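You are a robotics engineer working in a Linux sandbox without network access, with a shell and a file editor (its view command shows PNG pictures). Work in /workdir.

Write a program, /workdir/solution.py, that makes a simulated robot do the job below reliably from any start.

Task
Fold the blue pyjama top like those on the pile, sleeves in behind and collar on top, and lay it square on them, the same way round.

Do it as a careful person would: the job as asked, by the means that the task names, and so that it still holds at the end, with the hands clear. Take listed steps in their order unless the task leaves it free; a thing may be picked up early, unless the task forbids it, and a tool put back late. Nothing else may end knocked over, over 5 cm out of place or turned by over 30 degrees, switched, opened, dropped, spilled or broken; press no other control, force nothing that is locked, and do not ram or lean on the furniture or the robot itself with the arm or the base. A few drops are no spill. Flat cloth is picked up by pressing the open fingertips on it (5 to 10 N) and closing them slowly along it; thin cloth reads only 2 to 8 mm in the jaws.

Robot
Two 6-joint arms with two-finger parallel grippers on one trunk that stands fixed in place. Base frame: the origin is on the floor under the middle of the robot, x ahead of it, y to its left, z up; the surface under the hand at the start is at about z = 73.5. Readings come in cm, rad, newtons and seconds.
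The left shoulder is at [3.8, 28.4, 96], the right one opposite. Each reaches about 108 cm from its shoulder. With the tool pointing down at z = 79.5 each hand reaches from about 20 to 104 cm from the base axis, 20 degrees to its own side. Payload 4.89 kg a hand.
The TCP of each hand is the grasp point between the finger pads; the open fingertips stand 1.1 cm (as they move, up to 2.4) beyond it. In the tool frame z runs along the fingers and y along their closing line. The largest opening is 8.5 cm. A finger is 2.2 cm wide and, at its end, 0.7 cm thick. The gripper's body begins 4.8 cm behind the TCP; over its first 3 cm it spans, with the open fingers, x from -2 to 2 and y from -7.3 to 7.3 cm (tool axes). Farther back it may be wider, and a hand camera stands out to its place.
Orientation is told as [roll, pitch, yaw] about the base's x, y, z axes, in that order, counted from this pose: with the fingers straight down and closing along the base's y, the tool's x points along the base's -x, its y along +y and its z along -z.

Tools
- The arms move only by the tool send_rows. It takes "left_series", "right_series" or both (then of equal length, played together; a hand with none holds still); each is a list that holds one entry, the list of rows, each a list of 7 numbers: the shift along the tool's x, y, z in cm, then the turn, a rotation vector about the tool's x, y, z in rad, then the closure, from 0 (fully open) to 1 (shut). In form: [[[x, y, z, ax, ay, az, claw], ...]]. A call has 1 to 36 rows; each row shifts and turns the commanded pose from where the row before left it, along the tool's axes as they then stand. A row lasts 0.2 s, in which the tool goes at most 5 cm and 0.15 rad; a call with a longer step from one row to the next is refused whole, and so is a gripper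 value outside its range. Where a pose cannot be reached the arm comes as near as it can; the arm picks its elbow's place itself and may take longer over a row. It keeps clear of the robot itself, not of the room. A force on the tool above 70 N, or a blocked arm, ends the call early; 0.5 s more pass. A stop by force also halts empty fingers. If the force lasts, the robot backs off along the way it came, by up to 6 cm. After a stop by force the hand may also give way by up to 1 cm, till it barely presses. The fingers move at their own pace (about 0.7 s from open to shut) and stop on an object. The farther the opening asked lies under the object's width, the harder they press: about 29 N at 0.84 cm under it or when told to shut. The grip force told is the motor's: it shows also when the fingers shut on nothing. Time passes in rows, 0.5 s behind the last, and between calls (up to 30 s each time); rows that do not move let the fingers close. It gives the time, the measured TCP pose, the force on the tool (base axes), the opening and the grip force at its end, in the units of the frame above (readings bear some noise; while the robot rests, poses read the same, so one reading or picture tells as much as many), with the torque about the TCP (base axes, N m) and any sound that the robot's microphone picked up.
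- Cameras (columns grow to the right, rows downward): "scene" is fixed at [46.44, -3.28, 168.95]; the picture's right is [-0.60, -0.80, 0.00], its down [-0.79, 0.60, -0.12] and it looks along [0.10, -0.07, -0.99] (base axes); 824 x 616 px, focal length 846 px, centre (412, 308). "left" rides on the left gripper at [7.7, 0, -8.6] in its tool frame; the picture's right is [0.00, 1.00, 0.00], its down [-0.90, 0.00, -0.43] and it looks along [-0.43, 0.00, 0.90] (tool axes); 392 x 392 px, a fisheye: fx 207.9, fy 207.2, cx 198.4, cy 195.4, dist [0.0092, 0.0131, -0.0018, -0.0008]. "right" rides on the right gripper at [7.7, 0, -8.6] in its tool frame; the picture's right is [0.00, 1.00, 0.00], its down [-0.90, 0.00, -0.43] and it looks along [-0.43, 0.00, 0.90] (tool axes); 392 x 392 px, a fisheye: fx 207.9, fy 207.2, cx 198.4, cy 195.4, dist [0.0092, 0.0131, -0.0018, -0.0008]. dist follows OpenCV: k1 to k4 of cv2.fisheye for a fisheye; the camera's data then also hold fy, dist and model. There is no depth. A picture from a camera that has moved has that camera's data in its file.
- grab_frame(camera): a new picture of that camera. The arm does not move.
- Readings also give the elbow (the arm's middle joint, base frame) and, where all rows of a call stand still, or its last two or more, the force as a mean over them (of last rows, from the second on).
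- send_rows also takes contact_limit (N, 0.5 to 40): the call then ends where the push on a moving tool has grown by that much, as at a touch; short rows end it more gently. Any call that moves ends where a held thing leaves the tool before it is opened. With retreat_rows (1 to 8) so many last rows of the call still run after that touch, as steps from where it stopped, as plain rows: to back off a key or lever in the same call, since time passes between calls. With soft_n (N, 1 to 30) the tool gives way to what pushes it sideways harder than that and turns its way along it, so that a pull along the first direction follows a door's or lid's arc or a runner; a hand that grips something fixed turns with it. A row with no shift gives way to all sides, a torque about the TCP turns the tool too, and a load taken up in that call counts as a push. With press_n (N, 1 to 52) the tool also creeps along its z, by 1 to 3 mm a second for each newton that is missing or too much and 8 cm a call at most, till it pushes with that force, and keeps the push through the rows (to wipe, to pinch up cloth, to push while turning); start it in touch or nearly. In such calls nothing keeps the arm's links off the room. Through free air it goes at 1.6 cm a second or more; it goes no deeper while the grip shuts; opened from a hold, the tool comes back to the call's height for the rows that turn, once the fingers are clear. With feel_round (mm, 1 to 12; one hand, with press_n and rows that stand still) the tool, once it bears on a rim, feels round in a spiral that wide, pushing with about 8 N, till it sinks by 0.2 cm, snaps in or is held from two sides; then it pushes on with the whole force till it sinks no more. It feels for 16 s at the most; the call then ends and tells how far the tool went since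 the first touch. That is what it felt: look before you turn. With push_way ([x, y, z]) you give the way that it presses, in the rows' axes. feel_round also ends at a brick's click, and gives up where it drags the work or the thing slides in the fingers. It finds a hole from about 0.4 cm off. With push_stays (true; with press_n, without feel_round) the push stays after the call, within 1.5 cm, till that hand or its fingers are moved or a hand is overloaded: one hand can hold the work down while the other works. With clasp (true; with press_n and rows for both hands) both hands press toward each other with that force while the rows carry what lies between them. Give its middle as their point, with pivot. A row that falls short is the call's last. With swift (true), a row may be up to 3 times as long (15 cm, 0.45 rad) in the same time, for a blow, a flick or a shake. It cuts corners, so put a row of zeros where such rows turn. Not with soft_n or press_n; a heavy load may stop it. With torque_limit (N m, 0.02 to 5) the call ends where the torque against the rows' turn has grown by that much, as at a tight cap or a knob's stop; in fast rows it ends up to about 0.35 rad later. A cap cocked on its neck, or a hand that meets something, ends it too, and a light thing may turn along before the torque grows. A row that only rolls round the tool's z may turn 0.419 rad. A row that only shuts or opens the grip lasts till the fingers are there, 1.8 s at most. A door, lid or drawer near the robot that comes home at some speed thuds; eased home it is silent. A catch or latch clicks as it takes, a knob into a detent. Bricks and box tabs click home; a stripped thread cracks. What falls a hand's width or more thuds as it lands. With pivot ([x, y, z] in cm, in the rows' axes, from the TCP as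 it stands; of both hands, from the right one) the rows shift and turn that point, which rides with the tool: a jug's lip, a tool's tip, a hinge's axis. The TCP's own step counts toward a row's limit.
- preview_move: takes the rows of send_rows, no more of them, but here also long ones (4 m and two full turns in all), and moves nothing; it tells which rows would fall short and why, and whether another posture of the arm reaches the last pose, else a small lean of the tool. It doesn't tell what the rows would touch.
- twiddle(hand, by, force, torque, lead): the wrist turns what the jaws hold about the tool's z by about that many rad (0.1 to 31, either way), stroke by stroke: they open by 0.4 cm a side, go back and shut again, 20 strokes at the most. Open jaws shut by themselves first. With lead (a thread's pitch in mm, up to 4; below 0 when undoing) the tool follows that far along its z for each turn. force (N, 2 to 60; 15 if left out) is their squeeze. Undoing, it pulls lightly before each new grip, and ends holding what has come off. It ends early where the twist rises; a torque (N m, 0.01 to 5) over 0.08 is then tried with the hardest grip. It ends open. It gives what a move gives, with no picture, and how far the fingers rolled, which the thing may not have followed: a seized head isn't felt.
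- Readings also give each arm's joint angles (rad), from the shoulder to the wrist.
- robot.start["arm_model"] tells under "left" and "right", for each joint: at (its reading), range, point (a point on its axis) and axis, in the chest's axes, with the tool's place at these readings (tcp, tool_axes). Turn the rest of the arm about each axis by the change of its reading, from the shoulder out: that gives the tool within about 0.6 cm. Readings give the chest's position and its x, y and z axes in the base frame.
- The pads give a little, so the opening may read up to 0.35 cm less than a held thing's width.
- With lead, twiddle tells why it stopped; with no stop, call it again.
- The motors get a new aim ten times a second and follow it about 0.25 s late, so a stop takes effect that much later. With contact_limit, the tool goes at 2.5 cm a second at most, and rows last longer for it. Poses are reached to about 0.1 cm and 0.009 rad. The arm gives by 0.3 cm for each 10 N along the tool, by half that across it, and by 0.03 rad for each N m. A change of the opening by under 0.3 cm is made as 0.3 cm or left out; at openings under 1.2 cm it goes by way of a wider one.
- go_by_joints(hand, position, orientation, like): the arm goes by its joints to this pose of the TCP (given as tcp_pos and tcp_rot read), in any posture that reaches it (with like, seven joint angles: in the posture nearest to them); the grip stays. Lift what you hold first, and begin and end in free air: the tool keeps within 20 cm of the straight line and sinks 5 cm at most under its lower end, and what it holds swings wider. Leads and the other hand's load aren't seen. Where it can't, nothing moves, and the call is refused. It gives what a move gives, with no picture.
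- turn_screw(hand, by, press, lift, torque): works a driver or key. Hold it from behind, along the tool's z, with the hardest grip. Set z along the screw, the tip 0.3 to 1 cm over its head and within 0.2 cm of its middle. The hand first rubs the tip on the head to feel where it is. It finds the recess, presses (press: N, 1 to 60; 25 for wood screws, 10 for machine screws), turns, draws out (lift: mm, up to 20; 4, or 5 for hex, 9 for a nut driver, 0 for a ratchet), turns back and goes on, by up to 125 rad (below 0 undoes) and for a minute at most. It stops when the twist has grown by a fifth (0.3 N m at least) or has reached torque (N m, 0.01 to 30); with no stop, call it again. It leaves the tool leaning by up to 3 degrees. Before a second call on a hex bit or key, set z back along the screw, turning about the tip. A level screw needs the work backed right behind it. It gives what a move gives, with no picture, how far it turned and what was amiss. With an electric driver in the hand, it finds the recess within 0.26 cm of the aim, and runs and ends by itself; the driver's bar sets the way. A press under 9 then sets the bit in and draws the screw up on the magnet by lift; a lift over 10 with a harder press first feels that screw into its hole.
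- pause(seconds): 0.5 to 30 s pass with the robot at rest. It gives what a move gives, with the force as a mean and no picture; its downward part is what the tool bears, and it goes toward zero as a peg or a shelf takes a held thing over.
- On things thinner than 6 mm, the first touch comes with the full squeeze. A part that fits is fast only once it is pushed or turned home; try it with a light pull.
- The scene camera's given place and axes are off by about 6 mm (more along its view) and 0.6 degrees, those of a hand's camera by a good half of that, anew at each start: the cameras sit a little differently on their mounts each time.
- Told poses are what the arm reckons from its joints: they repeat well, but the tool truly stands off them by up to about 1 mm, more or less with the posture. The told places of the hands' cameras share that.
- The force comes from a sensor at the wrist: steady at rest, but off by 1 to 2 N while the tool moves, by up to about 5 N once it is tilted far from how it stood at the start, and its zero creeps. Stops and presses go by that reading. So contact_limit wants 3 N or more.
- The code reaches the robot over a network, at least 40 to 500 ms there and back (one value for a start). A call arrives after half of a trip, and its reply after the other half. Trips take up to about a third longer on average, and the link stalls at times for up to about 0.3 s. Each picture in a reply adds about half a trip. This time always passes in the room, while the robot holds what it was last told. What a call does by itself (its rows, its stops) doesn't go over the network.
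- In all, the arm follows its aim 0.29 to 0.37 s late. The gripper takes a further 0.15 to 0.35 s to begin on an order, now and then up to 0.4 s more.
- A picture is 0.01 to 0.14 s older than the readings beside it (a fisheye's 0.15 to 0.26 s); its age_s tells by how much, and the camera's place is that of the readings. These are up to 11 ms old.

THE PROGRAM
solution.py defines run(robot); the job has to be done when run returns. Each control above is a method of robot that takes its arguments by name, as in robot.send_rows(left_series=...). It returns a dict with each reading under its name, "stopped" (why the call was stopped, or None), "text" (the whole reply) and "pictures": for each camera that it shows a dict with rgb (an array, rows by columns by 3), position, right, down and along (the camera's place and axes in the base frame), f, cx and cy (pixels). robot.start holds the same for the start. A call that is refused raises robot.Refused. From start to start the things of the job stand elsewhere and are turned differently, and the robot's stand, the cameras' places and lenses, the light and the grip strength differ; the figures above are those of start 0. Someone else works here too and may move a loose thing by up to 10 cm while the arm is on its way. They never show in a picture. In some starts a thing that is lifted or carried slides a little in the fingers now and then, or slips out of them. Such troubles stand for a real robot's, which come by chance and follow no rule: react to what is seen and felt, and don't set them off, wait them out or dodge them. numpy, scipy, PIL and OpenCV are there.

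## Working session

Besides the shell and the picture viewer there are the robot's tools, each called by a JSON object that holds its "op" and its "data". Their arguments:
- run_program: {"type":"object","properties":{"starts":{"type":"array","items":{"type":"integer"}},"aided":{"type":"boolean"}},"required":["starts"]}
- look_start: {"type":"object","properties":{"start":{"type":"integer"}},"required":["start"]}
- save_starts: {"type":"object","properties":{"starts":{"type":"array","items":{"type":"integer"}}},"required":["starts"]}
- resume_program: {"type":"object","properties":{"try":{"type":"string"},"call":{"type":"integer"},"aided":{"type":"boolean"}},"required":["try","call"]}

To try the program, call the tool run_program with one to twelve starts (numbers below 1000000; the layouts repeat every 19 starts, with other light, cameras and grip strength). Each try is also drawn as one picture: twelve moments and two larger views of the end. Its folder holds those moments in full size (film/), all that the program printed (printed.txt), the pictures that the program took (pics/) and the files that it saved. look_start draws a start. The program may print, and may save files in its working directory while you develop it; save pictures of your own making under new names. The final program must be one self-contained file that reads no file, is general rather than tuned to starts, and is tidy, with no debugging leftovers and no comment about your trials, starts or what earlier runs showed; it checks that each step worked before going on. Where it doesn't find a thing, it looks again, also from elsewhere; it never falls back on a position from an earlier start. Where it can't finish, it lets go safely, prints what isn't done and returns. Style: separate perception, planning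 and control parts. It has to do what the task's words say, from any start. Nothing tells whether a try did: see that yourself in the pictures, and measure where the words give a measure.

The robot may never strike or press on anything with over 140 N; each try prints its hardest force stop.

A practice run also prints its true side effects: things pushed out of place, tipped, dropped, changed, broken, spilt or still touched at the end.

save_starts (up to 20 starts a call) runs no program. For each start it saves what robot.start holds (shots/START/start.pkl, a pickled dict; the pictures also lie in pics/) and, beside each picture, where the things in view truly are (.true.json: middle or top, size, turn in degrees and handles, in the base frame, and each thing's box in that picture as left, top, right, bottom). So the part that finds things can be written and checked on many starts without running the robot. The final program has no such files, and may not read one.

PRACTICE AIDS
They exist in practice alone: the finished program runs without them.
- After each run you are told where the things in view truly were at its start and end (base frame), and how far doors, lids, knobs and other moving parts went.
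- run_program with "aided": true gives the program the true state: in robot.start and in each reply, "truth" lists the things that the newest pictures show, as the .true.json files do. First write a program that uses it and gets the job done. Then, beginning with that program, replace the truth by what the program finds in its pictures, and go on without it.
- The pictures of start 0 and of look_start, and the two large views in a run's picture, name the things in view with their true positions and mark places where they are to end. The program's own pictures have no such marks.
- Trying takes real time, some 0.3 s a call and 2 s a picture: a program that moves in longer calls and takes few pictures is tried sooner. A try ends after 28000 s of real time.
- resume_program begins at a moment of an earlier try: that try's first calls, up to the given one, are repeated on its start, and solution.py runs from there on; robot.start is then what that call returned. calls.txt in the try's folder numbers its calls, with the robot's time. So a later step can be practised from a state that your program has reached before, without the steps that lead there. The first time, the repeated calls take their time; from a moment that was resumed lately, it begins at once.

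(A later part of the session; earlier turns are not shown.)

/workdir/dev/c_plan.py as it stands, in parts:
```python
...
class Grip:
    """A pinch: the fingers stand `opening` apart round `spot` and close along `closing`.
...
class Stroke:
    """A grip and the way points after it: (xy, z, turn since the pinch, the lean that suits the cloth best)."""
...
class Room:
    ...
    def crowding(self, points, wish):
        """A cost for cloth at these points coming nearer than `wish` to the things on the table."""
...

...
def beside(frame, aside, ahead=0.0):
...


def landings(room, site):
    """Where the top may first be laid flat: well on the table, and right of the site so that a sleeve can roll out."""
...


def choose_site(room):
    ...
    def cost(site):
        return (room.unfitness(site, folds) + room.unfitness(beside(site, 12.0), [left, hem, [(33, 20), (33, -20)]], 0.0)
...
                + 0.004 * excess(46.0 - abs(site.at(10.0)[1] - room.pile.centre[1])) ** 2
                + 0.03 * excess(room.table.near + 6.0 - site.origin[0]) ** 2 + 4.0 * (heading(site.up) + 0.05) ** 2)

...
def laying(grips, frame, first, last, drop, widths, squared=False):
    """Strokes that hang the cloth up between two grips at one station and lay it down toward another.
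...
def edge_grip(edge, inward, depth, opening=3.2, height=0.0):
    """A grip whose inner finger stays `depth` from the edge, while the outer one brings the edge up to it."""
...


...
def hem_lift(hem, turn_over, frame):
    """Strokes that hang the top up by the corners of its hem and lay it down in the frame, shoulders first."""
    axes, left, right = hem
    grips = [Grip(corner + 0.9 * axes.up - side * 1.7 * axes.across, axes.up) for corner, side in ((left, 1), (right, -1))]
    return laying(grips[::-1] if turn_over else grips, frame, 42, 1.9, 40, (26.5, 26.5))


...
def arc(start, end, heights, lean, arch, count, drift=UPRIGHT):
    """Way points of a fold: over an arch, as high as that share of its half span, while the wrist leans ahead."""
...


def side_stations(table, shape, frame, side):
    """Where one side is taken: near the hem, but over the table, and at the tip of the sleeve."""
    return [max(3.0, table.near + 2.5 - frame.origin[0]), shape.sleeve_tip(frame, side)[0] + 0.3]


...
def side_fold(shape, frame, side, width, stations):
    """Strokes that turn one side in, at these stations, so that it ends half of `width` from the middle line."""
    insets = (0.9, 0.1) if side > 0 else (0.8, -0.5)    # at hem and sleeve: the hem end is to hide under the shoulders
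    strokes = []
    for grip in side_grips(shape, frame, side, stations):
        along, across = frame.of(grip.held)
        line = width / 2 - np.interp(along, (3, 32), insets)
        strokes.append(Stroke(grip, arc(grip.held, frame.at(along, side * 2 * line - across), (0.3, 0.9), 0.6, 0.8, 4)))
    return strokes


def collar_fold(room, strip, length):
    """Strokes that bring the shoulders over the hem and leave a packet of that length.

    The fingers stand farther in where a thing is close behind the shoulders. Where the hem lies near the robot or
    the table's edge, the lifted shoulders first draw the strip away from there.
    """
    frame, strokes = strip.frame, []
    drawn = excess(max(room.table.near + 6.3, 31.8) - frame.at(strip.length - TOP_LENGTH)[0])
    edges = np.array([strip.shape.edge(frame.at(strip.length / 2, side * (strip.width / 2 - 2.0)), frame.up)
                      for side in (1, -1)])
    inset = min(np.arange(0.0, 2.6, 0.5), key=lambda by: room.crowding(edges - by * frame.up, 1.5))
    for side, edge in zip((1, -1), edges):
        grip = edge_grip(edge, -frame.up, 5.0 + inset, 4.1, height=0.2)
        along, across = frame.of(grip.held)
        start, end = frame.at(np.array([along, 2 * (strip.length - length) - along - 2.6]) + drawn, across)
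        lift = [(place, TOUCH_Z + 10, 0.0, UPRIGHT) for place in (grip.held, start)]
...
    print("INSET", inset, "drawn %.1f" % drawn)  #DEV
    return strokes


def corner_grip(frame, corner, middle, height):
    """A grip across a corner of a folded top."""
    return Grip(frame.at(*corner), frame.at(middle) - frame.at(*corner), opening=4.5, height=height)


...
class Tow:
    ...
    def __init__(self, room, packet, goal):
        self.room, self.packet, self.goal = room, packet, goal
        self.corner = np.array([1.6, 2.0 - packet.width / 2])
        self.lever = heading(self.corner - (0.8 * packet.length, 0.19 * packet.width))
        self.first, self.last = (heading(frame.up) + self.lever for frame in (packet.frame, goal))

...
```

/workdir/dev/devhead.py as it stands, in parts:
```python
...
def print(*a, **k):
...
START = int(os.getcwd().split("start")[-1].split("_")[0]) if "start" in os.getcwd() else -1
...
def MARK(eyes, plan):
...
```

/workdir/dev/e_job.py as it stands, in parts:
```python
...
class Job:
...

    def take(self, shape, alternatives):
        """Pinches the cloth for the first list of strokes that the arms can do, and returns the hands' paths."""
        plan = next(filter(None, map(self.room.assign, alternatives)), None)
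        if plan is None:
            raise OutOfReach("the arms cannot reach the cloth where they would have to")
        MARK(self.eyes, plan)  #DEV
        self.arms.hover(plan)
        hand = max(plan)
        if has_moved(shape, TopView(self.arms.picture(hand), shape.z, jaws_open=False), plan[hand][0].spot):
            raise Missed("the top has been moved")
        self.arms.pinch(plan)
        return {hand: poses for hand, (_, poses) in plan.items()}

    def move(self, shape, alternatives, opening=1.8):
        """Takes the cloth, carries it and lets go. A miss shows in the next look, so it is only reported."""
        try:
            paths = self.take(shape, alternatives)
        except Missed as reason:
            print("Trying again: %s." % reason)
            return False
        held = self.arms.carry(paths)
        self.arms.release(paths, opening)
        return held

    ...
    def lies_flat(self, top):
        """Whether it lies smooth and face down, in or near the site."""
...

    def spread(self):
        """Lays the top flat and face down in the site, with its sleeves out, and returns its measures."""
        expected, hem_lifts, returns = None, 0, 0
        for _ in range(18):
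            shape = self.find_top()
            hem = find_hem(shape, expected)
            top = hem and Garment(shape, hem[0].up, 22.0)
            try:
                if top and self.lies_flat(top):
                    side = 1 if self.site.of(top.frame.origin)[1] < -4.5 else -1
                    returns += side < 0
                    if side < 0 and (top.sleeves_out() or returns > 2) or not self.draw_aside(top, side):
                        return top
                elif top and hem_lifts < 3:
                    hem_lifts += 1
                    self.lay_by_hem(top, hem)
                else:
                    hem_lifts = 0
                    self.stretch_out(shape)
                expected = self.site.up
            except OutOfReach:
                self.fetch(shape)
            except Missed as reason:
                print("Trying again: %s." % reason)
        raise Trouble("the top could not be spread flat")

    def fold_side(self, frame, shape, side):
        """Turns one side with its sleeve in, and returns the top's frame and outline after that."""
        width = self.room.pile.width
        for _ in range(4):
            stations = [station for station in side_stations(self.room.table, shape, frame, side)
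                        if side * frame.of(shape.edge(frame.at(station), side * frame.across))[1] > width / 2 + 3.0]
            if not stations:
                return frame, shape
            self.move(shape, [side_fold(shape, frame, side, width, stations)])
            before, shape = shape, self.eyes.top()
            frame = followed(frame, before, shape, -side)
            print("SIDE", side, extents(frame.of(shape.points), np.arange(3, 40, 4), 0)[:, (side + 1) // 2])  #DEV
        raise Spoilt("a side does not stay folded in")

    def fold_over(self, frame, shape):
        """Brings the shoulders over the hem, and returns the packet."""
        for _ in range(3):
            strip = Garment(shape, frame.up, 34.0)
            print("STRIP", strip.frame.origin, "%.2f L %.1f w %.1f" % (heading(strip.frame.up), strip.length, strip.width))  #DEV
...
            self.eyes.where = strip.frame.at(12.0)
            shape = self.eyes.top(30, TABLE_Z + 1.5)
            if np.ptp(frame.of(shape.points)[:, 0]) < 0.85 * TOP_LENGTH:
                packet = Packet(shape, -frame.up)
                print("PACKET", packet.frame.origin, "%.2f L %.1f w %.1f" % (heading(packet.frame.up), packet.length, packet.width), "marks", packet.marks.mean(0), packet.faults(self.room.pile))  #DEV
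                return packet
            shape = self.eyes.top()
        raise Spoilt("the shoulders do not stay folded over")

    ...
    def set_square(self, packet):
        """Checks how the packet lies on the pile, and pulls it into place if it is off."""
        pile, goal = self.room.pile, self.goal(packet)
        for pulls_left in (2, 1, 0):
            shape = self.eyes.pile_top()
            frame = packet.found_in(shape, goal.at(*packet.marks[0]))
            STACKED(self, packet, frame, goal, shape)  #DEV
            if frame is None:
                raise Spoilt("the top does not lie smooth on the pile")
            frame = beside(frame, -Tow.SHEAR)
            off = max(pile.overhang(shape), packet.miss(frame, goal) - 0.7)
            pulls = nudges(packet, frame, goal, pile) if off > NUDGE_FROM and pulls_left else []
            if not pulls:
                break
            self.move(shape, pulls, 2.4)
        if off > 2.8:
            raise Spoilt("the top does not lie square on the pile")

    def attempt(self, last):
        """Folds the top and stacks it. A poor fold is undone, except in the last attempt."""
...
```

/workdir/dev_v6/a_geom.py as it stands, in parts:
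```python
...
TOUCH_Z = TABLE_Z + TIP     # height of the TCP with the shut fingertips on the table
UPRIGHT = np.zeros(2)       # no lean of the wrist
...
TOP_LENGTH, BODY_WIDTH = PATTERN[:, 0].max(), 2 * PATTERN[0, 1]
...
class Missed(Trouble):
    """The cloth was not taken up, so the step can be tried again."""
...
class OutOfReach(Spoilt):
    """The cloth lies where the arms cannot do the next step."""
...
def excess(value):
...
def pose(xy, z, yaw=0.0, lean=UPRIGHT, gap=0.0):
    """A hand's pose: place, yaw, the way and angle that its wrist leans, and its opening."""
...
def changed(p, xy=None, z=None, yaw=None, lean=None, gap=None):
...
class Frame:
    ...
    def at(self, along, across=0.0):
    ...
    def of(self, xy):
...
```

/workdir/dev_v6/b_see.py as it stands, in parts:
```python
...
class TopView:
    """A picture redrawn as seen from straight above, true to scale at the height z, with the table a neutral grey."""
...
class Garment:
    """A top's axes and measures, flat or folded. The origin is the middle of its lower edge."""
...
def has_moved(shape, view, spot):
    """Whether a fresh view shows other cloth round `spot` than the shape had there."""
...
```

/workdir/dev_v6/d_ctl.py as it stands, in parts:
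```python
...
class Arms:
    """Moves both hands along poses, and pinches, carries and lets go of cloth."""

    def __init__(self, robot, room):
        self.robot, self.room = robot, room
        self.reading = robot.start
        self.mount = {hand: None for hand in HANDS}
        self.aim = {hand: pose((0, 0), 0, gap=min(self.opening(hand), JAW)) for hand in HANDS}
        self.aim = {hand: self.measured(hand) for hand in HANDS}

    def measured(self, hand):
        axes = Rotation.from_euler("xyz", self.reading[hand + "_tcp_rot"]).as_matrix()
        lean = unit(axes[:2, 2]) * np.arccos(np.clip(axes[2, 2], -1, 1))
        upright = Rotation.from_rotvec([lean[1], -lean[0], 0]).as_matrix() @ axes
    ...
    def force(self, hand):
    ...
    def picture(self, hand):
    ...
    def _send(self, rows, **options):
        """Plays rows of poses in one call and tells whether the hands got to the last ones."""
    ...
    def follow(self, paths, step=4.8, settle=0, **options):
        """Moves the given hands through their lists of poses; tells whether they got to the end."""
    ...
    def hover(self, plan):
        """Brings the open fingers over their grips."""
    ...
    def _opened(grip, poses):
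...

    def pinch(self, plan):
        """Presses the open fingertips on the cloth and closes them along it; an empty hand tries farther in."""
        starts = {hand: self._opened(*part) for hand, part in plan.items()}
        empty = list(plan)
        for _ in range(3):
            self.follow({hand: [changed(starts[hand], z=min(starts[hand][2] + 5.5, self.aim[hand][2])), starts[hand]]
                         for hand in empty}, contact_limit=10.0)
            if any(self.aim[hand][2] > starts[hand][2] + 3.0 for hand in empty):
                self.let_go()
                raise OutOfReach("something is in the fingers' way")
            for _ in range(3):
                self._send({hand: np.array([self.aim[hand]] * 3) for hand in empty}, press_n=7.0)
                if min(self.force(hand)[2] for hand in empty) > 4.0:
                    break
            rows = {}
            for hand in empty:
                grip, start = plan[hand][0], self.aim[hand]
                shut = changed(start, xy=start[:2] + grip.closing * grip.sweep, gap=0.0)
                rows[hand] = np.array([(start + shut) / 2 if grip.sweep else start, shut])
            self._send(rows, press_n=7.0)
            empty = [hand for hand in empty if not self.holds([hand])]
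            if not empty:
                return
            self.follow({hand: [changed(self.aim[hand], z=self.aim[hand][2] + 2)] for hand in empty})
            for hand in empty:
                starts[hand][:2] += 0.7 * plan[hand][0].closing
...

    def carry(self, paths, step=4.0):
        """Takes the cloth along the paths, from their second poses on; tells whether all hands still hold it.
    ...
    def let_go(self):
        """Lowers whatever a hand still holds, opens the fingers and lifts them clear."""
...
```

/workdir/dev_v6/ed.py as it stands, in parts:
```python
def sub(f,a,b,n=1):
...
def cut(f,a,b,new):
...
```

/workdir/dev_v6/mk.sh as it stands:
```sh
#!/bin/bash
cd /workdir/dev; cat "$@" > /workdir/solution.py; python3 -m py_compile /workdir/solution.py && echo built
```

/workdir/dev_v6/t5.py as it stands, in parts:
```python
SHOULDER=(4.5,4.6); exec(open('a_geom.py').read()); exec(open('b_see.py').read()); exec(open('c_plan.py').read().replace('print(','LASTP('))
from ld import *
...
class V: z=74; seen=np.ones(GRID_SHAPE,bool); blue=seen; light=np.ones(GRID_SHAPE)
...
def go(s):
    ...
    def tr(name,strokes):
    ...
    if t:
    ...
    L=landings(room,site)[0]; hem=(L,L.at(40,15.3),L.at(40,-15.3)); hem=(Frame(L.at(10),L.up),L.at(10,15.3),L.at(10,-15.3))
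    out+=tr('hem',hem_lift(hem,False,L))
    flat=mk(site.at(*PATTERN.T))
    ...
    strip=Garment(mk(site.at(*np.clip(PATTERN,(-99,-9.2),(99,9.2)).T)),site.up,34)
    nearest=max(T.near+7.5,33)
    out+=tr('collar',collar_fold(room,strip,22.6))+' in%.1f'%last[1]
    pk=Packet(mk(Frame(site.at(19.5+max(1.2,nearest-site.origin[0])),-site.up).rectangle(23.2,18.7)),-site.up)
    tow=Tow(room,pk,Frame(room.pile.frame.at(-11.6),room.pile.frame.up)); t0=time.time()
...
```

```bash
cd /workdir/dev; cat > w9.py <<'E'
import os,re,sys,glob,pickle,numpy as np
np.set_printoptions(precision=1,suppress=True,linewidth=220,floatmode='fixed')
num=lambda l:[float(x) for x in re.findall(r'-?\d+\.?\d*(?:e-?\d+)?',l)]
R=[]
for run in sys.argv[1:]:
  for d in sorted(glob.glob(f'/workdir/runs/{run}_start*'),key=lambda d:int(d.split('start')[-1])):
    L=open(d+'/log.txt').read().split('\n')
    T=[i for i,l in enumerate(L) if l.startswith('TRUE')]
    if not T: continue
    L=L[:T[0]+1]; t=L[-1]; last=lambda k:[l for l in L if l.startswith(k)][-1]
    if 'front' in last('PACKET'): continue
    c=np.array(num(t.split('corners')[1].split('neck')[0])).reshape(4,2); neck=num(t.split('neck')[1].split('own')[0])
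    top=c[c[:,0]>0]; bot=c[c[:,0]<0]; st=num(last('STACK')); pk=num(last('PACKET')); tw=num(last('TOW')); pile=num(last('PILE'))
    turn=np.degrees((top[:,1].mean()-bot[:,1].mean())/20.5)
    i=max(k for k,l in enumerate(L) if l.startswith('TOW')); pin=[l for l in L[i:] if 'press_n' in l][-1]; gap=num(pin.split(' g')[-1])[0]
    j=L.index(pin); carry=[l for l in L[j+1:] if l.startswith('  mv')][0]; pose=num(carry.split('| r')[1])
    lever=tw[-2]; bl=bot[np.argmax(bot[:,1])]; br=bot[np.argmin(bot[:,1])]
    R.append((lever-turn,lever-st[7],pk[3],pk[4],pk[5],pk[6],gap,pile[2],tw[0],tw[1],tw[6],lever))
    print(d.split('/')[-1][:3],d.split('start')[-1].rjust(3),'lay %2d'%(int(d.split('start')[-1])%19),'turn %5.1f log %5.1f lever %.1f eq %.1f'%(turn,st[7],lever,lever-turn),'top y %5.1f bot y %5.1f'%(top[:,1].mean(),bot[:,1].mean()),'br',br,'bl',bl,'pk %.1f x %.1f marks %.1f %5.1f'%tuple(pk[3:7]),'gap',gap,'pile %5.1f'%pile[2],'cost %.1f n %d lag28 %.0f'%(tw[0],tw[1],tw[6]),'lean',np.array(pose[4:6]))
R=np.array(R); np.set_printoptions(precision=2); print('eq eqlog L W mA mX gap pile cost n lag lever'); print(R.mean(0)); print(R.std(0)); print(np.corrcoef(R.T)[:2])
E
python3 w9.py 021 022 023
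```

```text
021  42 lay  4 turn   2.9 log   3.4 lever 37.1 eq 34.2 top y   1.3 bot y   0.3 br [-10.2  -8.9] bl [-12.9   9.5] pk 23.1 x 18.4 marks 10.4   0.1 gap 0.6 pile  30.0 cost 6.4 n 94 lag28 1 lean [-0.2 -0.6]
021  45 lay  7 turn   9.4 log   8.6 lever 35.5 eq 26.1 top y   3.4 bot y   0.0 br [-11.2  -8.4] bl [-14.0   8.4] pk 24.4 x 18.4 marks 11.7   0.1 gap 0.81 pile   6.2 cost 5.4 n 93 lag28 13 lean [-0.4 -0.5]
021  47 lay  9 turn  -1.2 log  -1.6 lever 37.3 eq 38.5 top y  -0.2 bot y   0.3 br [-11.1  -8.8] bl [-11.8   9.3] pk 23.2 x 18.6 marks 10.8  -0.1 gap 0.77 pile -17.5 cost 12.8 n 93 lag28 43 lean [-0.4 -0.4]
021  48 lay 10 turn   3.7 log   4.8 lever 36.6 eq 32.9 top y   1.6 bot y   0.2 br [-10.6  -9.0] bl [-13.2   9.4] pk 23.2 x 18.2 marks 10.7  -0.5 gap 0.72 pile -26.5 cost 9.9 n 94 lag28 22 lean [-0.5 -0.3]
021  53 lay 15 turn   8.2 log   7.5 lever 37.9 eq 29.7 top y   2.4 bot y  -0.6 br [-9.3 -9.8] bl [-13.6   8.7] pk 22.7 x 18.6 marks 10.3  -0.2 gap 0.6 pile -14.6 cost 23.2 n 92 lag28 57 lean [-0.3 -0.5]
021  54 lay 16 turn   0.4 log   1.9 lever 38.7 eq 38.3 top y   0.8 bot y   0.6 br [-10.7  -9.1] bl [-11.7  10.3] pk 23.0 x 19.3 marks 10.7   0.4 gap 0.63 pile -13.7 cost 7.4 n 93 lag28 21 lean [-0.5 -0.4]
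021  57 lay  0 turn   5.8 log   3.4 lever 36.1 eq 30.3 top y   2.8 bot y   0.7 br [-11.1  -8.4] bl [-13.7   9.8] pk 23.9 x 18.4 marks 11.4   0.0 gap 0.73 pile   8.9 cost 7.3 n 88 lag28 17 lean [-0.3 -0.5]
021  58 lay  1 turn   6.1 log   5.6 lever 37.6 eq 31.5 top y   1.7 bot y  -0.5 br [-10.8  -9.3] bl [-13.3   8.2] pk 22.9 x 18.6 marks 10.4   0.5 gap 0.73 pile  -8.8 cost 6.1 n 97 lag28 12 lean [-0.4 -0.4]
021  69 lay 12 turn   2.2 log   2.0 lever 38.6 eq 36.4 top y   1.3 bot y   0.5 br [-10.5  -9.1] bl [-12.0  10.1] pk 23.4 x 19.6 marks 11.0  -0.9 gap 0.54 pile  15.4 cost 10.6 n 77 lag28 7 lean [-0.3 -0.5]
021  74 lay 17 turn   2.7 log   2.5 lever 38.9 eq 36.2 top y   1.3 bot y   0.3 br [-11.0  -8.9] bl [-12.3   9.5] pk 23.1 x 19.5 marks 10.3  -0.0 gap 0.68 pile  -2.3 cost 10.7 n 84 lag28 17 lean [-0.4 -0.4]
021  75 lay 18 turn  -1.1 log  -3.9 lever 37.0 eq 38.1 top y   0.1 bot y   0.5 br [-11.8  -8.6] bl [-12.4   9.6] pk 24.3 x 19.3 marks 11.8  -0.7 gap 0.59 pile   6.9 cost 19.1 n 103 lag28 46 lean [-0.2 -0.4]
022  52 lay 14 turn   1.7 log  -2.0 lever 33.3 eq 31.6 top y   0.7 bot y   0.1 br [-9.3 -9.1] bl [-10.4   9.2] pk 22.5 x 18.5 marks 9.7  -0.1 gap 0.67 pile  20.4 cost 10.4 n 73 lag28 8 lean [-0.3 -0.5]
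022  76 lay  0 turn  -2.7 log  -2.4 lever 33.6 eq 36.3 top y  -0.6 bot y   0.4 br [-10.8  -8.7] bl [-10.0   9.4] pk 22.9 x 19.0 marks 10.8  -0.1 gap 0.64 pile  10.1 cost 7.5 n 88 lag28 22 lean [-0.4 -0.4]
022  78 lay  2 turn  -0.8 log  -1.9 lever 32.0 eq 32.8 top y  -0.6 bot y  -0.3 br [-9.8 -9.4] bl [-10.5   8.7] pk 23.3 x 18.3 marks 10.9   0.0 gap 0.69 pile  22.8 cost 7.3 n 75 lag28 14 lean [-0.3 -0.5]
022  79 lay  3 turn  -1.1 log  -4.4 lever 35.0 eq 36.1 top y  -0.1 bot y   0.3 br [-9.6 -8.8] bl [-9.6  9.4] pk 22.4 x 19.4 marks 9.8  -0.1 gap 0.79 pile   1.6 cost 7.6 n 88 lag28 16 lean [-0.4 -0.4]
022  81 lay  5 turn  -1.9 log  -7.9 lever 33.3 eq 35.2 top y  -0.9 bot y  -0.2 br [-9.3 -8.6] bl [-8.5  8.2] pk 22.2 x 18.3 marks 9.6  -0.0 gap 0.68 pile   2.6 cost 6.3 n 94 lag28 13 lean [-0.4 -0.4]
022  82 lay  6 turn  -2.1 log  -5.8 lever 34.8 eq 36.9 top y  -1.1 bot y  -0.4 br [-10.4 -10.2] bl [-9.7  9.5] pk 23.3 x 20.1 marks 10.6   0.0 gap 0.59 pile   1.2 cost 4.8 n 96 lag28 9 lean [-0.5 -0.4]
022  83 lay  7 turn   2.6 log   2.0 lever 33.0 eq 30.4 top y   0.5 bot y  -0.4 br [-10.9  -9.9] bl [-12.0   9.1] pk 23.7 x 19.2 marks 11.3   0.3 gap 0.81 pile   5.7 cost 8.7 n 101 lag28 13 lean [-0.4 -0.4]
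022  84 lay  8 turn   0.7 log  -1.5 lever 34.9 eq 34.2 top y   0.1 bot y  -0.1 br [-10.8  -9.5] bl [-10.8   9.2] pk 22.7 x 19.6 marks 10.4  -0.2 gap 0.67 pile -31.7 cost 8.7 n 117 lag28 17 lean [-0.4 -0.4]
022  87 lay 11 turn   4.0 log  -1.1 lever 32.5 eq 28.5 top y   0.8 bot y  -0.7 br [-10.1  -9.4] bl [-11.0   8.1] pk 23.2 x 18.6 marks 10.6   0.4 gap 0.71 pile   1.1 cost 5.6 n 102 lag28 15 lean [-0.3 -0.5]
022  89 lay 13 turn   0.2 log  -3.3 lever 34.3 eq 34.1 top y  -0.7 bot y  -0.8 br [-10.4  -9.4] bl [-10.4   7.8] pk 22.6 x 19.2 marks 10.2   0.3 gap 0.69 pile  -3.6 cost 5.5 n 106 lag28 10 lean [-0.4 -0.4]
022  91 lay 15 turn   0.8 log  -0.2 lever 33.4 eq 32.6 top y  -0.4 bot y  -0.7 br [-10.8  -9.8] bl [-11.7   8.4] pk 23.0 x 19.0 marks 10.7  -0.3 gap 0.76 pile -14.6 cost 19.5 n 102 lag28 32 lean [-0.3 -0.5]
022  94 lay 18 turn  -2.7 log  -3.9 lever 34.1 eq 36.8 top y  -0.4 bot y   0.6 br [-11.8  -9.4] bl [-10.4  10.6] pk 23.8 x 20.0 marks 11.3  -0.1 gap 0.6 pile   7.2 cost 16.8 n 104 lag28 45 lean [-0.2 -0.4]
023 100 lay  5 turn   1.0 log   1.3 lever 31.8 eq 30.8 top y   0.3 bot y  -0.1 br [-10.6  -8.9] bl [-11.2   8.7] pk 22.8 x 17.9 marks 10.2  -0.9 gap 0.67 pile   2.3 cost 5.8 n 94 lag28 13 lean [-0.5 -0.4]
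023 101 lay  6 turn  -6.9 log  -8.0 lever 31.4 eq 38.3 top y  -2.6 bot y  -0.1 br [-11.5  -8.6] bl [-9.6  8.3] pk 24.1 x 18.5 marks 11.3  -0.3 gap 0.8 pile   1.3 cost 4.4 n 96 lag28 10 lean [-0.5 -0.4]
023 102 lay  7 turn  -2.9 log  -6.0 lever 31.1 eq 34.0 top y  -1.2 bot y  -0.1 br [-11.6  -9.2] bl [-10.8   9.0] pk 23.9 x 18.2 marks 11.0   0.4 gap 0.68 pile   5.6 cost 4.5 n 97 lag28 12 lean [-0.5 -0.4]
023 105 lay 10 turn   7.1 log   5.2 lever 31.8 eq 24.7 top y   1.5 bot y  -1.1 br [-11.6  -9.8] bl [-13.2   7.7] pk 24.2 x 18.8 marks 11.5   0.4 gap 0.59 pile -27.0 cost 8.7 n 101 lag28 20 lean [-0.5 -0.3]
023 107 lay 12 turn  -1.7 log  -2.9 lever 31.2 eq 32.9 top y  -0.5 bot y   0.1 br [-11.1  -9.0] bl [-10.1   9.2] pk 24.4 x 18.6 marks 11.6   0.2 gap 0.6 pile  14.9 cost 4.4 n 86 lag28 10 lean [-0.4 -0.4]
023 109 lay 14 turn  -1.0 log  -3.6 lever 32.9 eq 33.9 top y  -0.8 bot y  -0.5 br [-11.0  -9.3] bl [-10.7   8.3] pk 23.2 x 18.8 marks 10.6   0.2 gap 0.64 pile  20.6 cost 8.1 n 70 lag28 10 lean [-0.4 -0.5]
023 113 lay 18 turn   4.0 log   3.4 lever 31.2 eq 27.2 top y   1.8 bot y   0.4 br [-11.7  -8.6] bl [-12.8   9.4] pk 24.6 x 18.8 marks 12.3   0.5 gap 0.72 pile   7.5 cost 16.0 n 102 lag28 48 lean [-0.3 -0.5]
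023 114 lay  0 turn  -0.9 log  -1.9 lever 31.9 eq 32.8 top y  -1.1 bot y  -0.8 br [-11.1  -9.9] bl [-10.8   8.3] pk 24.4 x 19.0 marks 11.5  -0.1 gap 0.75 pile  10.3 cost 6.8 n 90 lag28 20 lean [-0.4 -0.5]
023 115 lay  1 turn  -5.5 log  -5.9 lever 32.0 eq 37.5 top y  -2.0 bot y  -0.0 br [-10.3  -8.4] bl [-10.3   8.4] pk 23.0 x 18.1 marks 10.6   0.2 gap 0.65 pile  -9.0 cost 5.5 n 104 lag28 12 lean [-0.5 -0.4]
eq eqlog L W mA mX gap pile cost n lag lever
[33.42 34.92 23.36 18.84 10.81 -0.01  0.68  1.04  9.12 93.56 19.55 34.40]
[ 3.60  3.87  0.65  0.55  0.62  0.36  0.07 14.56  4.76 10.04 13.49  2.47]
[[ 1.00  0.90 -0.28  0.35 -0.26 -0.33 -0.19  0.05 -0.03 -0.06 -0.03  0.29]
 [ 0.90  1.00 -0.34  0.36 -0.37 -0.23 -0.18  0.10 -0.09 -0.03 -0.09  0.13]]
```

```bash
cd /workdir/dev; for s in 100 107 115 101 105; do echo $s; grep -h FLAT ../runs/023_start$s/log.txt; done; python3 rows.py 023 "103 107 100 115" "3 4 5 6 7 8 9" 270 50 7 a
```

```text
100
FLAT [ 46.03 -26.07] -0.01 L 27.8 w 30.6 flat 0.502 marks 0 [25.34 20.95] [ 24.83 -22.86]
FLAT [ 34.9  -27.97] -0.01 L 42.6 w 31.2 flat 0.927 marks 0 [32.05 19.98] [ 36.13 -17.77]
FLAT [ 34.8 -20.8] -0.02 L 42.9 w 31.2 flat 0.949 marks 0 [32.84 20.4 ] [ 31.39 -21.24]
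FLAT [ 35.54 -28.28] 0.01 L 42.8 w 31.5 flat 0.952 marks 0 [32.58 20.89] [ 33.14 -20.51]
FLAT [ 35.4  -20.36] -0.01 L 43.1 w 31.2 flat 0.952 marks 0 [33.61 20.28] [ 33.   -20.93]
FLAT [ 35.96 -28.05] -0.02 L 43.1 w 31.4 flat 0.954 marks 0 [33.31 20.78] [ 33.17 -20.83]
FLAT [ 35.79 -20.48] -0.00 L 43.2 w 31.3 flat 0.956 marks 0 [32.96 20.77] [ 32.48 -24.03]
107
FLAT [ 50.09 -16.15] -0.04 L 29.0 w 31.6 flat 0.549 marks 2 [25.46 21.98] [ 28.1  -24.55]
FLAT [ 40.68 -17.41] -0.02 L 42.8 w 31.7 flat 0.955 marks 0 [31.96 23.12] [ 35.61 -18.23]
FLAT [38.55 -6.46] -0.05 L 42.5 w 31.9 flat 0.953 marks 0 [32.38 24.35] [ 35.15 -18.97]
FLAT [ 40.98 -17.4 ] -0.00 L 42.6 w 32.0 flat 0.956 marks 0 [31.96 24.48] [ 35.26 -18.51]
FLAT [39.2  -6.14] -0.02 L 43.1 w 31.8 flat 0.951 marks 0 [32.55 24.55] [ 34.57 -19.22]
FLAT [ 41.48 -17.39] -0.01 L 42.8 w 31.9 flat 0.955 marks 0 [31.87 24.52] [ 35.52 -19.05]
FLAT [39.39 -5.83] -0.03 L 43.0 w 31.8 flat 0.951 marks 0 [31.8  24.52] [ 35.48 -19.18]
115
FLAT [ 42.6  -33.06] 0.00 L 27.0 w 30.1 flat 0.502 marks 3 [24.29 20.76] [ 22.7  -22.83]
FLAT [ 31.19 -35.13] 0.00 L 41.8 w 30.8 flat 0.913 marks 0 [30.83 18.49] [ 34.19 -17.71]
FLAT [ 31.28 -24.45] -0.01 L 42.5 w 30.8 flat 0.945 marks 0 [29.5  19.78] [ 29.59 -23.82]
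FLAT [ 31.68 -34.57] -0.01 L 42.3 w 30.6 flat 0.949 marks 0 [29.31 20.48] [ 31.76 -22.9 ]
FLAT [ 31.4 -24.4] -0.02 L 42.5 w 30.9 flat 0.953 marks 0 [30.81 20.02] [ 30.7  -24.39]
FLAT [ 31.77 -35.2 ] -0.01 L 42.5 w 30.8 flat 0.956 marks 0 [29.19 20.75] [ 31.32 -24.03]
FLAT [ 31.6  -24.52] 0.01 L 42.7 w 30.9 flat 0.954 marks 0 [31.26 19.93] [ 31.1  -24.27]
101
FLAT [ 33.16 -26.43] -0.01 L 27.6 w 31.2 flat 0.512 marks 2 [26.19 19.77] [ 24.95 -24.25]
FLAT [ 23.06 -29.39] -0.03 L 42.3 w 31.7 flat 0.936 marks 0 [31.7  20.23] [ 35.16 -18.48]
FLAT [ 23.4  -18.34] -0.03 L 42.4 w 31.8 flat 0.947 marks 0 [29.82 21.37] [ 34.58 -20.31]
FLAT [ 24.19 -29.3 ] -0.04 L 42.6 w 31.6 flat 0.951 marks 0 [29.17 22.43] [ 35.76 -18.94]
FLAT [ 23.33 -18.49] -0.03 L 42.4 w 31.8 flat 0.959 marks 0 [29.5  23.05] [ 31.68 -23.71]
105
FLAT [ 31.6  -22.38] 0.00 L 28.0 w 31.0 flat 0.512 marks 2 [26.61 19.77] [ 25.79 -24.63]
FLAT [ 22.66 -24.41] 0.01 L 42.3 w 31.3 flat 0.927 marks 0 [31.38 19.01] [ 34.5  -18.63]
FLAT [ 22.98 -16.73] -0.01 L 42.3 w 31.6 flat 0.932 marks 0 [35.09 17.19] [ 27.79 -23.07]
FLAT [ 23.47 -23.41] -0.04 L 42.4 w 31.6 flat 0.950 marks 0 [30.98 21.15] [ 28.96 -22.56]
FLAT [ 22.92 -16.76] -0.04 L 42.7 w 31.6 flat 0.959 marks 0 [30.89 23.05] [ 29.71 -23.22]
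```

View /workdir/v/a.jpg

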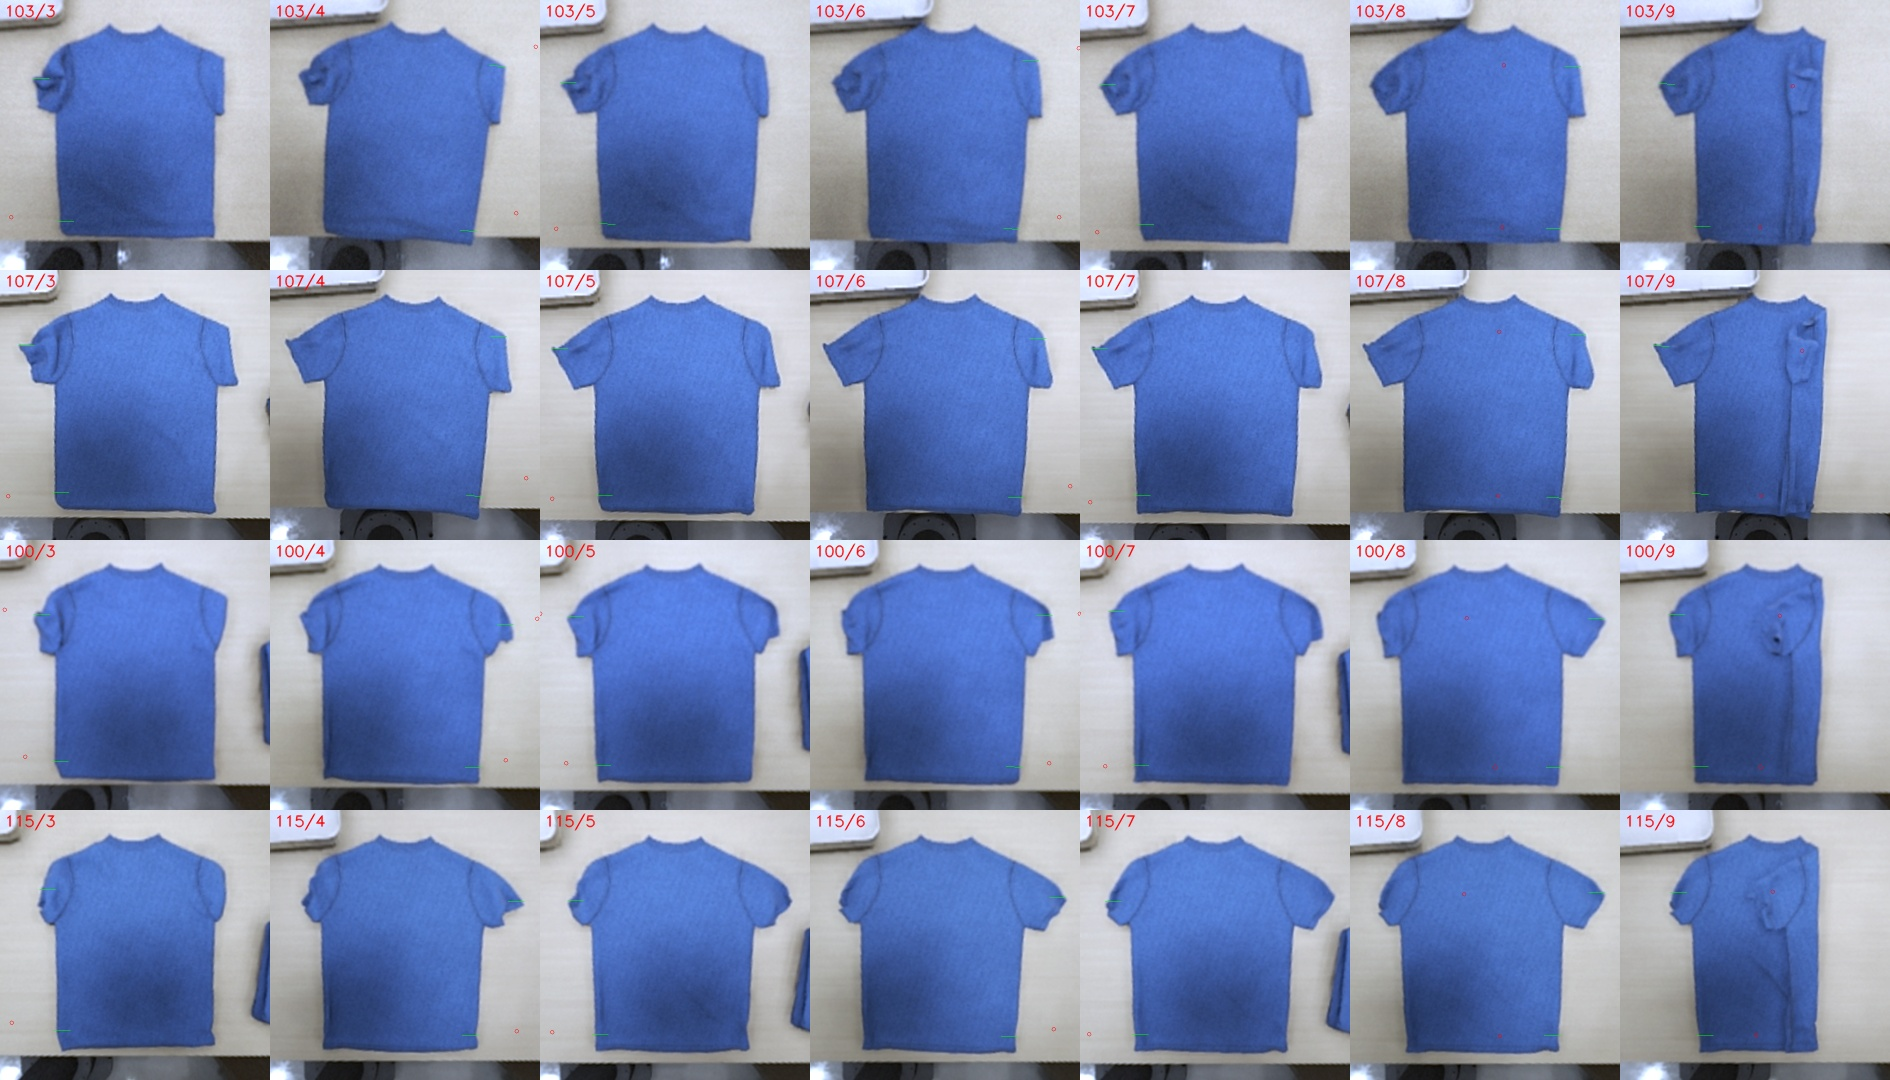

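```bash
cd /workdir/dev; cat > /tmp/e3.py <<'E'
from ed import *
# site
sub('c_plan.py','''                + 0.3 * room.crowding(site.at(41.0, np.array([7.5, -7.5])), 3.5)
''','''                + 0.3 * room.crowding(site.at(41.0, np.array([7.5, -7.5])), 3.5)
                + 0.5 * excess(room.arms["right"].base[1] + 4.0 - site.at(*right[0])[1]) ** 2
''')
sub('c_plan.py','table.near + 2.5 - frame.origin[0]','table.near + 2.3 - frame.origin[0]')
sub('c_plan.py','(0.9, 0.1) if side > 0 else (0.8, -0.5) ','(0.8, -0.3) if side > 0 else (0.4, -0.6)')
sub('c_plan.py','0.19 * packet.width','0.205 * packet.width')
cut('c_plan.py','def collar_fold(','def corner_grip(','''def shoulders(strip):
    return np.array([strip.shape.edge(strip.frame.at(strip.length / 2, side * (strip.width / 2 - 2.0)), strip.frame.up)
                     for side in (1, -1)])


def cramp(room, strip):
    """How much room the fingers lack between the strip's shoulders and the things behind them."""
    return max([1.5 - block.beside(shoulders(strip)).min() for block in room.things] + [0.0])


def slide_back(room, strip):
    """Strokes that press on both sides of the strip's hem end and slide it till the shoulders have room."""
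    frame, by = strip.frame, min(cramp(room, strip) + 0.6, 4.0)
    station = max(6.0, room.table.near + 3.0 + by - frame.origin[0])
    grips = [Grip(frame.at(station, side * (strip.width / 2 - 2.4)), -frame.up, 1.5, by) for side in (1, -1)]
    return [Stroke(grip, [(grip.held, TOUCH_Z + 4, 0.0, UPRIGHT)]) for grip in grips]


def collar_fold(room, strip, length):
    """Strokes that bring the shoulders over the hem and leave a packet of that length.

    The fingers stand close to the edge, since a longer end beyond them would stay turned back. Where the hem lies
    near the robot or the table's edge, the lifted shoulders first draw the strip away from there.
    """
    frame, strokes = strip.frame, []
    drawn = excess(max(room.table.near + 6.8, 31.8) - frame.at(strip.length - TOP_LENGTH)[0])
    inset = min(cramp(room, strip), 1.0)
    for side, edge in zip((1, -1), shoulders(strip)):
        grip = edge_grip(edge, -frame.up, 5.0 + inset, 4.1, height=0.2)
        along, across = frame.of(grip.held)
        start, end = frame.at(np.array([along, 2 * (strip.length - length) - along - 2.6]) + drawn, across)
        lift = [(place, TOUCH_Z + 10, 0.0, UPRIGHT) for place in (grip.held, start)]
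        strokes.append(Stroke(grip, lift + arc(start, end, (0.5, 1.8), 0.7, 0.6, 6, (0.4 * side - 0.3) * frame.across)[1:]))
    print("INSET", round(inset, 1), "drawn %.1f" % drawn)  #DEV
    return strokes


''')
sub('c_plan.py','''    return laying(grips[::-1] if turn_over else grips, frame, 42, 1.9, 40, (26.5, 26.5))
''','''    strokes = laying(grips[::-1] if turn_over else grips, frame, 42, 1.9, 40, (26.5, 26.5))
    for s in strokes if HEM_HIGH else []:  #DEV
        s.way.insert(2, (0.45 * s.way[1][0] + 0.55 * s.way[2][0], TOUCH_Z + HEM_HIGH, s.way[2][2], UPRIGHT))  #DEV
    return strokes
''')
cut('d_ctl.py','    def pinch(self, plan):','            rows = {}\n','''    def _press(self, starts):
        """Lowers the fingertips on the cloth at these poses and bears on it."""
        self.follow({hand: [changed(start, z=min(start[2] + 5.5, self.aim[hand][2])), start]
                     for hand, start in starts.items()}, contact_limit=10.0)
        if any(self.aim[hand][2] > start[2] + 3.0 for hand, start in starts.items()):
            self.let_go()
            raise OutOfReach("something is in the fingers' way")
        for _ in range(3):
            self._send({hand: np.array([self.aim[hand]] * 3) for hand in starts}, press_n=self.PRESS)
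            if min(self.force(hand)[2] for hand in starts) > 4.0:
                break

    def slide(self, plan):
        """Bears on the cloth and takes it along by the grips' sweeps, without closing the fingers."""
        self._press({hand: self._opened(*part) for hand, part in plan.items()})
        self.follow({hand: [changed(self.aim[hand], xy=self.aim[hand][:2] + grip.closing * grip.sweep)]
                     for hand, (grip, _) in plan.items()}, step=0.6, settle=2, press_n=self.PRESS)
        self.follow({hand: [changed(self.aim[hand], z=self.aim[hand][2] + 4)] for hand in plan})

    def pinch(self, plan):
        """Presses the open fingertips on the cloth and closes them along it; an empty hand tries farther in."""
        starts = {hand: self._opened(*part) for hand, part in plan.items()}
        empty = list(plan)
        for _ in range(3):
            self._press({hand: starts[hand] for hand in empty})
''')
sub('d_ctl.py','self._send(rows, press_n=7.0)','self._send(rows, press_n=self.PRESS)')
sub('d_ctl.py','''lets go of cloth."""

''','''lets go of cloth."""

    PRESS = 7.0     # newtons

''')
cut('e_job.py','    def take(self, shape','    def move(self','''    def approach(self, shape, alternatives):
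        """Brings the fingers over the cloth for the first list of strokes that the arms can do; returns the plan."""
        plan = next(filter(None, map(self.room.assign, alternatives)), None)
        if plan is None:
            raise OutOfReach("the arms cannot reach the cloth where they would have to")
        MARK(self.eyes, plan)  #DEV
        self.arms.hover(plan)
        hand = max(plan)
        if has_moved(shape, TopView(self.arms.picture(hand), shape.z, jaws_open=False), plan[hand][0].spot):
            raise Missed("the top has been moved")
        return plan

    def take(self, shape, alternatives):
        """Pinches the cloth, and returns the hands' paths."""
        plan = self.approach(shape, alternatives)
        self.arms.pinch(plan)
        return {hand: poses for hand, (_, poses) in plan.items()}

''')
sub('e_job.py','''            self.move(shape, [side_fold(shape, frame, side, width, stations)])
''','''            self.move(shape, (side_fold(shape, frame, side, width, some)
                              for hands in (2, 1) for some in itertools.combinations(stations, hands)))
''')
sub('e_job.py','''    def fold_over(self, frame, shape):
        """Brings the shoulders over the hem, and returns the packet."""
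        for _ in range(3):
            strip = Garment(shape, frame.up, 34.0)
''','''    def free_shoulders(self, strip):
        """Slides the strip back where it lies too close to a thing for the fingers, and returns it as it then lies."""
        for _ in range(2):
            if cramp(self.room, strip) < 0.4:
                break
            print("CRAMP %.1f" % cramp(self.room, strip), strip.frame.at(strip.length))  #DEV
            try:
                self.arms.slide(self.approach(strip.shape, [slide_back(self.room, strip)]))
            except (Missed, OutOfReach) as reason:
                print("Could not slide the top back: %s." % reason)
            strip = Garment(self.eyes.top(), strip.frame.up, 34.0)
        return strip

    def fold_over(self, frame, shape):
        """Brings the shoulders over the hem, and returns the packet."""
        for _ in range(3):
            strip = self.free_shoulders(Garment(shape, frame.up, 34.0))
''')
sub('e_job.py','self.move(shape, [collar_fold(self.room, strip, self.room.pile.length + 0.4)])','self.move(strip.shape, [collar_fold(self.room, strip, self.room.pile.length + 0.1)])')
sub('e_job.py','''            self.move(shape, pulls, 2.4)
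''','''            try:
                self.move(shape, pulls, 2.4)
            except OutOfReach:
                break
''')
sub('e_job.py','self.site.of(top.frame.origin)[1] < -4.5','self.site.of(top.frame.origin)[1] < -3.5')
sub('e_job.py','''                if top and self.lies_flat(top):
''','''                if top and self.lies_flat(top) and not (RELIFT and hem_lifts == 1):
''')
E
PYTHONPATH=. python3 /tmp/e3.py; cat > tail.py <<'E'

NUDGE_FROM = 2.3
ATTEMPTS = 2
HEM_HIGH = {121: 50, 122: 50, 130: 50, 118: 50, 124: 50, 125: 50}.get(START, 0)
RELIFT = not HEM_HIGH
E
./mk.sh a_geom.py devhead.py b_see.py c_plan.py d_ctl.py e_job.py tail.py
sed -i "s/^SHOULDER=(4.5,4.6);/HEM_HIGH=50;/" t5.py
python3 - <<'E'
s=open('/workdir/dev/t5.py').read()
s=s.replace("""    out+=tr('hem',hem_lift(hem,False,L))""","""    for LL in landings(room,site):
        o=tr('hem',hem_lift(hem,False,LL)); out+=o
        if 'inf' not in o: break""")
s=s.replace("""    nearest=max(T.near+7.5,33)
""","""    nearest=max(T.near+7.5,33)
    out+=' cr%.1f'%cramp(room,strip)+tr('slide',slide_back(room,strip))
""")
open('/workdir/dev/t5.py','w').write(s)
E
timeout 560 python3 t5.py | cut -c1-190
```

```text
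built
 0 n38 l33 site back 2 y -10 a 0.1 3.3s cuff:0.10 hem:1.35 dl:0.03 dr:0.11 side:0.13 side:0.13 cr0.0 slide:0.04 collar:0.19 in0.0 tow:1.48 2.2s c8.0 skew 0.94 [  0.   1.   2.   7.  20.  47. 
 1 n29 l22 site back 0 y -14 a 0.0 3.8s cuff:0.30 hem:1.19 dl:0.03 dr:0.19 side:0.13 side:0.13 cr0.0 slide:0.05 collar:0.55 in0.0 tow:0.50 1.5s c6.6 skew 0.98 [ 0.  0.  1.  5. 13. 34. 73. 90
 2 n29 l32 site back 5 y -20 a 0.1 3.2s cuff:0.21 hem:1.48 dl:0.03 dr:0.33 side:0.13 side:0.13 cr0.0 slide:0.04 collar:0.64 in0.0 tow:0.33 1.8s c9.2 skew 1.11 [ -0.   0.   1.   5.  13.  34. 
 3 n29 l22 site back 0 y -12 a 0.0 1.8s cuff:0.30 hem:1.18 dl:0.03 dr:0.19 side:0.13 side:0.13 cr0.0 slide:0.05 collar:0.47 in0.0 tow:0.49 1.9s c9.1 skew 1.06 [ 0.  1.  2.  8. 22. 52. 80. 97
 4 n24 l18 site back 0 y -16 a 0.0 4.1s cuff:0.72 hem:1.85 dl:0.03 dr:0.74 side:0.26 side:0.17 cr0.5 slide:0.21 collar:0.83 in0.5 tow:0.52 2.5s c6.7 skew 1.09 [ 0.  0.  1.  2.  5. 14. 34. 52
 5 n34 l28 site back 2 y -18 a 0.1 3.4s cuff:0.10 hem:1.74 dl:0.03 dr:0.32 side:0.13 side:0.13 cr0.0 slide:0.04 collar:0.41 in0.0 tow:0.45 1.9s c5.6 skew 0.98 [-0.  0.  1.  4. 11. 29. 65. 90
 6 n19 l32 site back 4 y -16 a 0.0 3.8s cuff:1.14 hem:2.05 dl:0.04 dr:0.77 side:0.32 side:0.20 cr0.0 slide:0.21 collar:0.72 in0.0 tow:0.67 1.6s c5.2 skew 0.93 [ 0.  0.  1.  3.  8. 22. 52. 75
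 7 n29 l13 site back -1 y -12 a 0.0 4.1s cuff:0.50 hem:1.24 dl:0.21 dr:0.19 side:0.13 side:0.29 cr0.0 slide:0.05 collar:0.95 in0.0 tow:0.47 1.7s c18.4 skew 1.32 [ 1.  3.  9. 29. 45. 54. 66. 
 8 n34 l18 site back 0 y -24 a 0.0 2.7s cuff:0.23 hem:T17.61/0.0 dl:0.03 dr:0.68 side:0.16 side:0.14 cr1.5 slide:0.05 collar:0.78 in1.0 tow:1.03 0.6s c9.3 skew 0.94 [  0.   1.   3.   9.  25.
 9 n24 l28 site back 5 y -24 a 0.1 2.6s cuff:0.25 hem:1.25 dl:0.03 dr:0.44 side:0.18 side:0.25 cr0.0 slide:0.06 collar:1.19 in0.0 tow:0.62 2.4s c14.1 skew 0.92 [  0.   3.   9.  27.  49.  71.
10 n19 l33 site back 3 y -14 a 0.0 2.4s cuff:1.03 hem:1.61 dl:0.04 dr:0.60 side:0.25 side:0.19 cr0.0 slide:0.15 collar:0.65 in0.0 tow:1.35 1.1s c9.7 skew 0.87 [  0.   1.   2.   8.  22.  52. 
11 n34 l27 site back 2 y -18 a 0.1 2.0s cuff:0.10 hem:1.77 dl:0.03 dr:0.31 side:0.13 side:0.13 cr0.0 slide:0.04 collar:0.38 in0.0 tow:0.78 1.8s c6.5 skew 0.93 [ 0.  1.  2.  6. 17. 42. 74. 93
12 n39 l33 site back 0 y -8 a 0.0 2.1s cuff:0.10 hem:1.66 dl:0.03 dr:0.09 side:0.13 side:0.13 cr0.0 slide:0.05 collar:0.19 in0.0 tow:0.51 2.5s c6.4 skew 1.02 [ 0.  0.  1.  4. 11. 28. 63. 89.
13 n29 l33 site back 4 y -20 a 0.1 2.1s cuff:0.22 hem:1.26 dl:0.03 dr:0.33 side:0.13 side:0.13 cr0.0 slide:0.04 collar:0.64 in0.0 tow:0.55 3.0s c5.3 skew 0.91 [ 0.  0.  1.  4. 11. 27. 63. 86
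14 n19 l32 site back 4 y -18 a 0.1 2.5s cuff:0.64 hem:1.24 dl:0.04 dr:0.51 side:0.24 side:0.24 cr0.0 slide:0.21 collar:0.95 in0.0 tow:0.38 0.6s c12.8 skew 1.39 [  0.   0.   1.   3.   8.  32.
15 n39 l13 site back -1 y -14 a 0.0 1.4s cuff:0.20 hem:1.99 dl:0.09 dr:0.10 side:0.13 side:0.20 cr0.0 slide:0.05 collar:0.66 in0.0 tow:0.98 2.3s c16.2 skew 1.27 [  0.   1.   4.  12.  32.  69
16 n29 l22 site back 0 y -12 a 0.0 1.5s cuff:0.30 hem:1.18 dl:0.03 dr:0.19 side:0.13 side:0.13 cr0.0 slide:0.05 collar:0.47 in0.0 tow:0.50 0.9s c10.8 skew 1.24 [  0.   1.   2.   7.  18.  45.
17 n39 l32 site back 0 y -6 a 0.0 1.6s cuff:0.10 hem:1.42 dl:0.03 dr:0.03 side:0.13 side:0.13 cr0.0 slide:0.05 collar:0.19 in0.0 tow:0.96 0.7s c5.9 skew 1.00 [-0.  0.  1.  4. 12. 32. 71. 93.
18 n39 l3 site back -1 y -22 a 0.0 1.7s cuff:T1.61/0.9 hem:Tinf hem:3.52 dl:0.18 dr:0.45 side:0.13 side:0.30 cr0.5 slide:0.05 collar:T1.74/0.4 in0.5 tow:1.66 0.5s c7.7 skew 0.94 [ 0.  1.  5.
```

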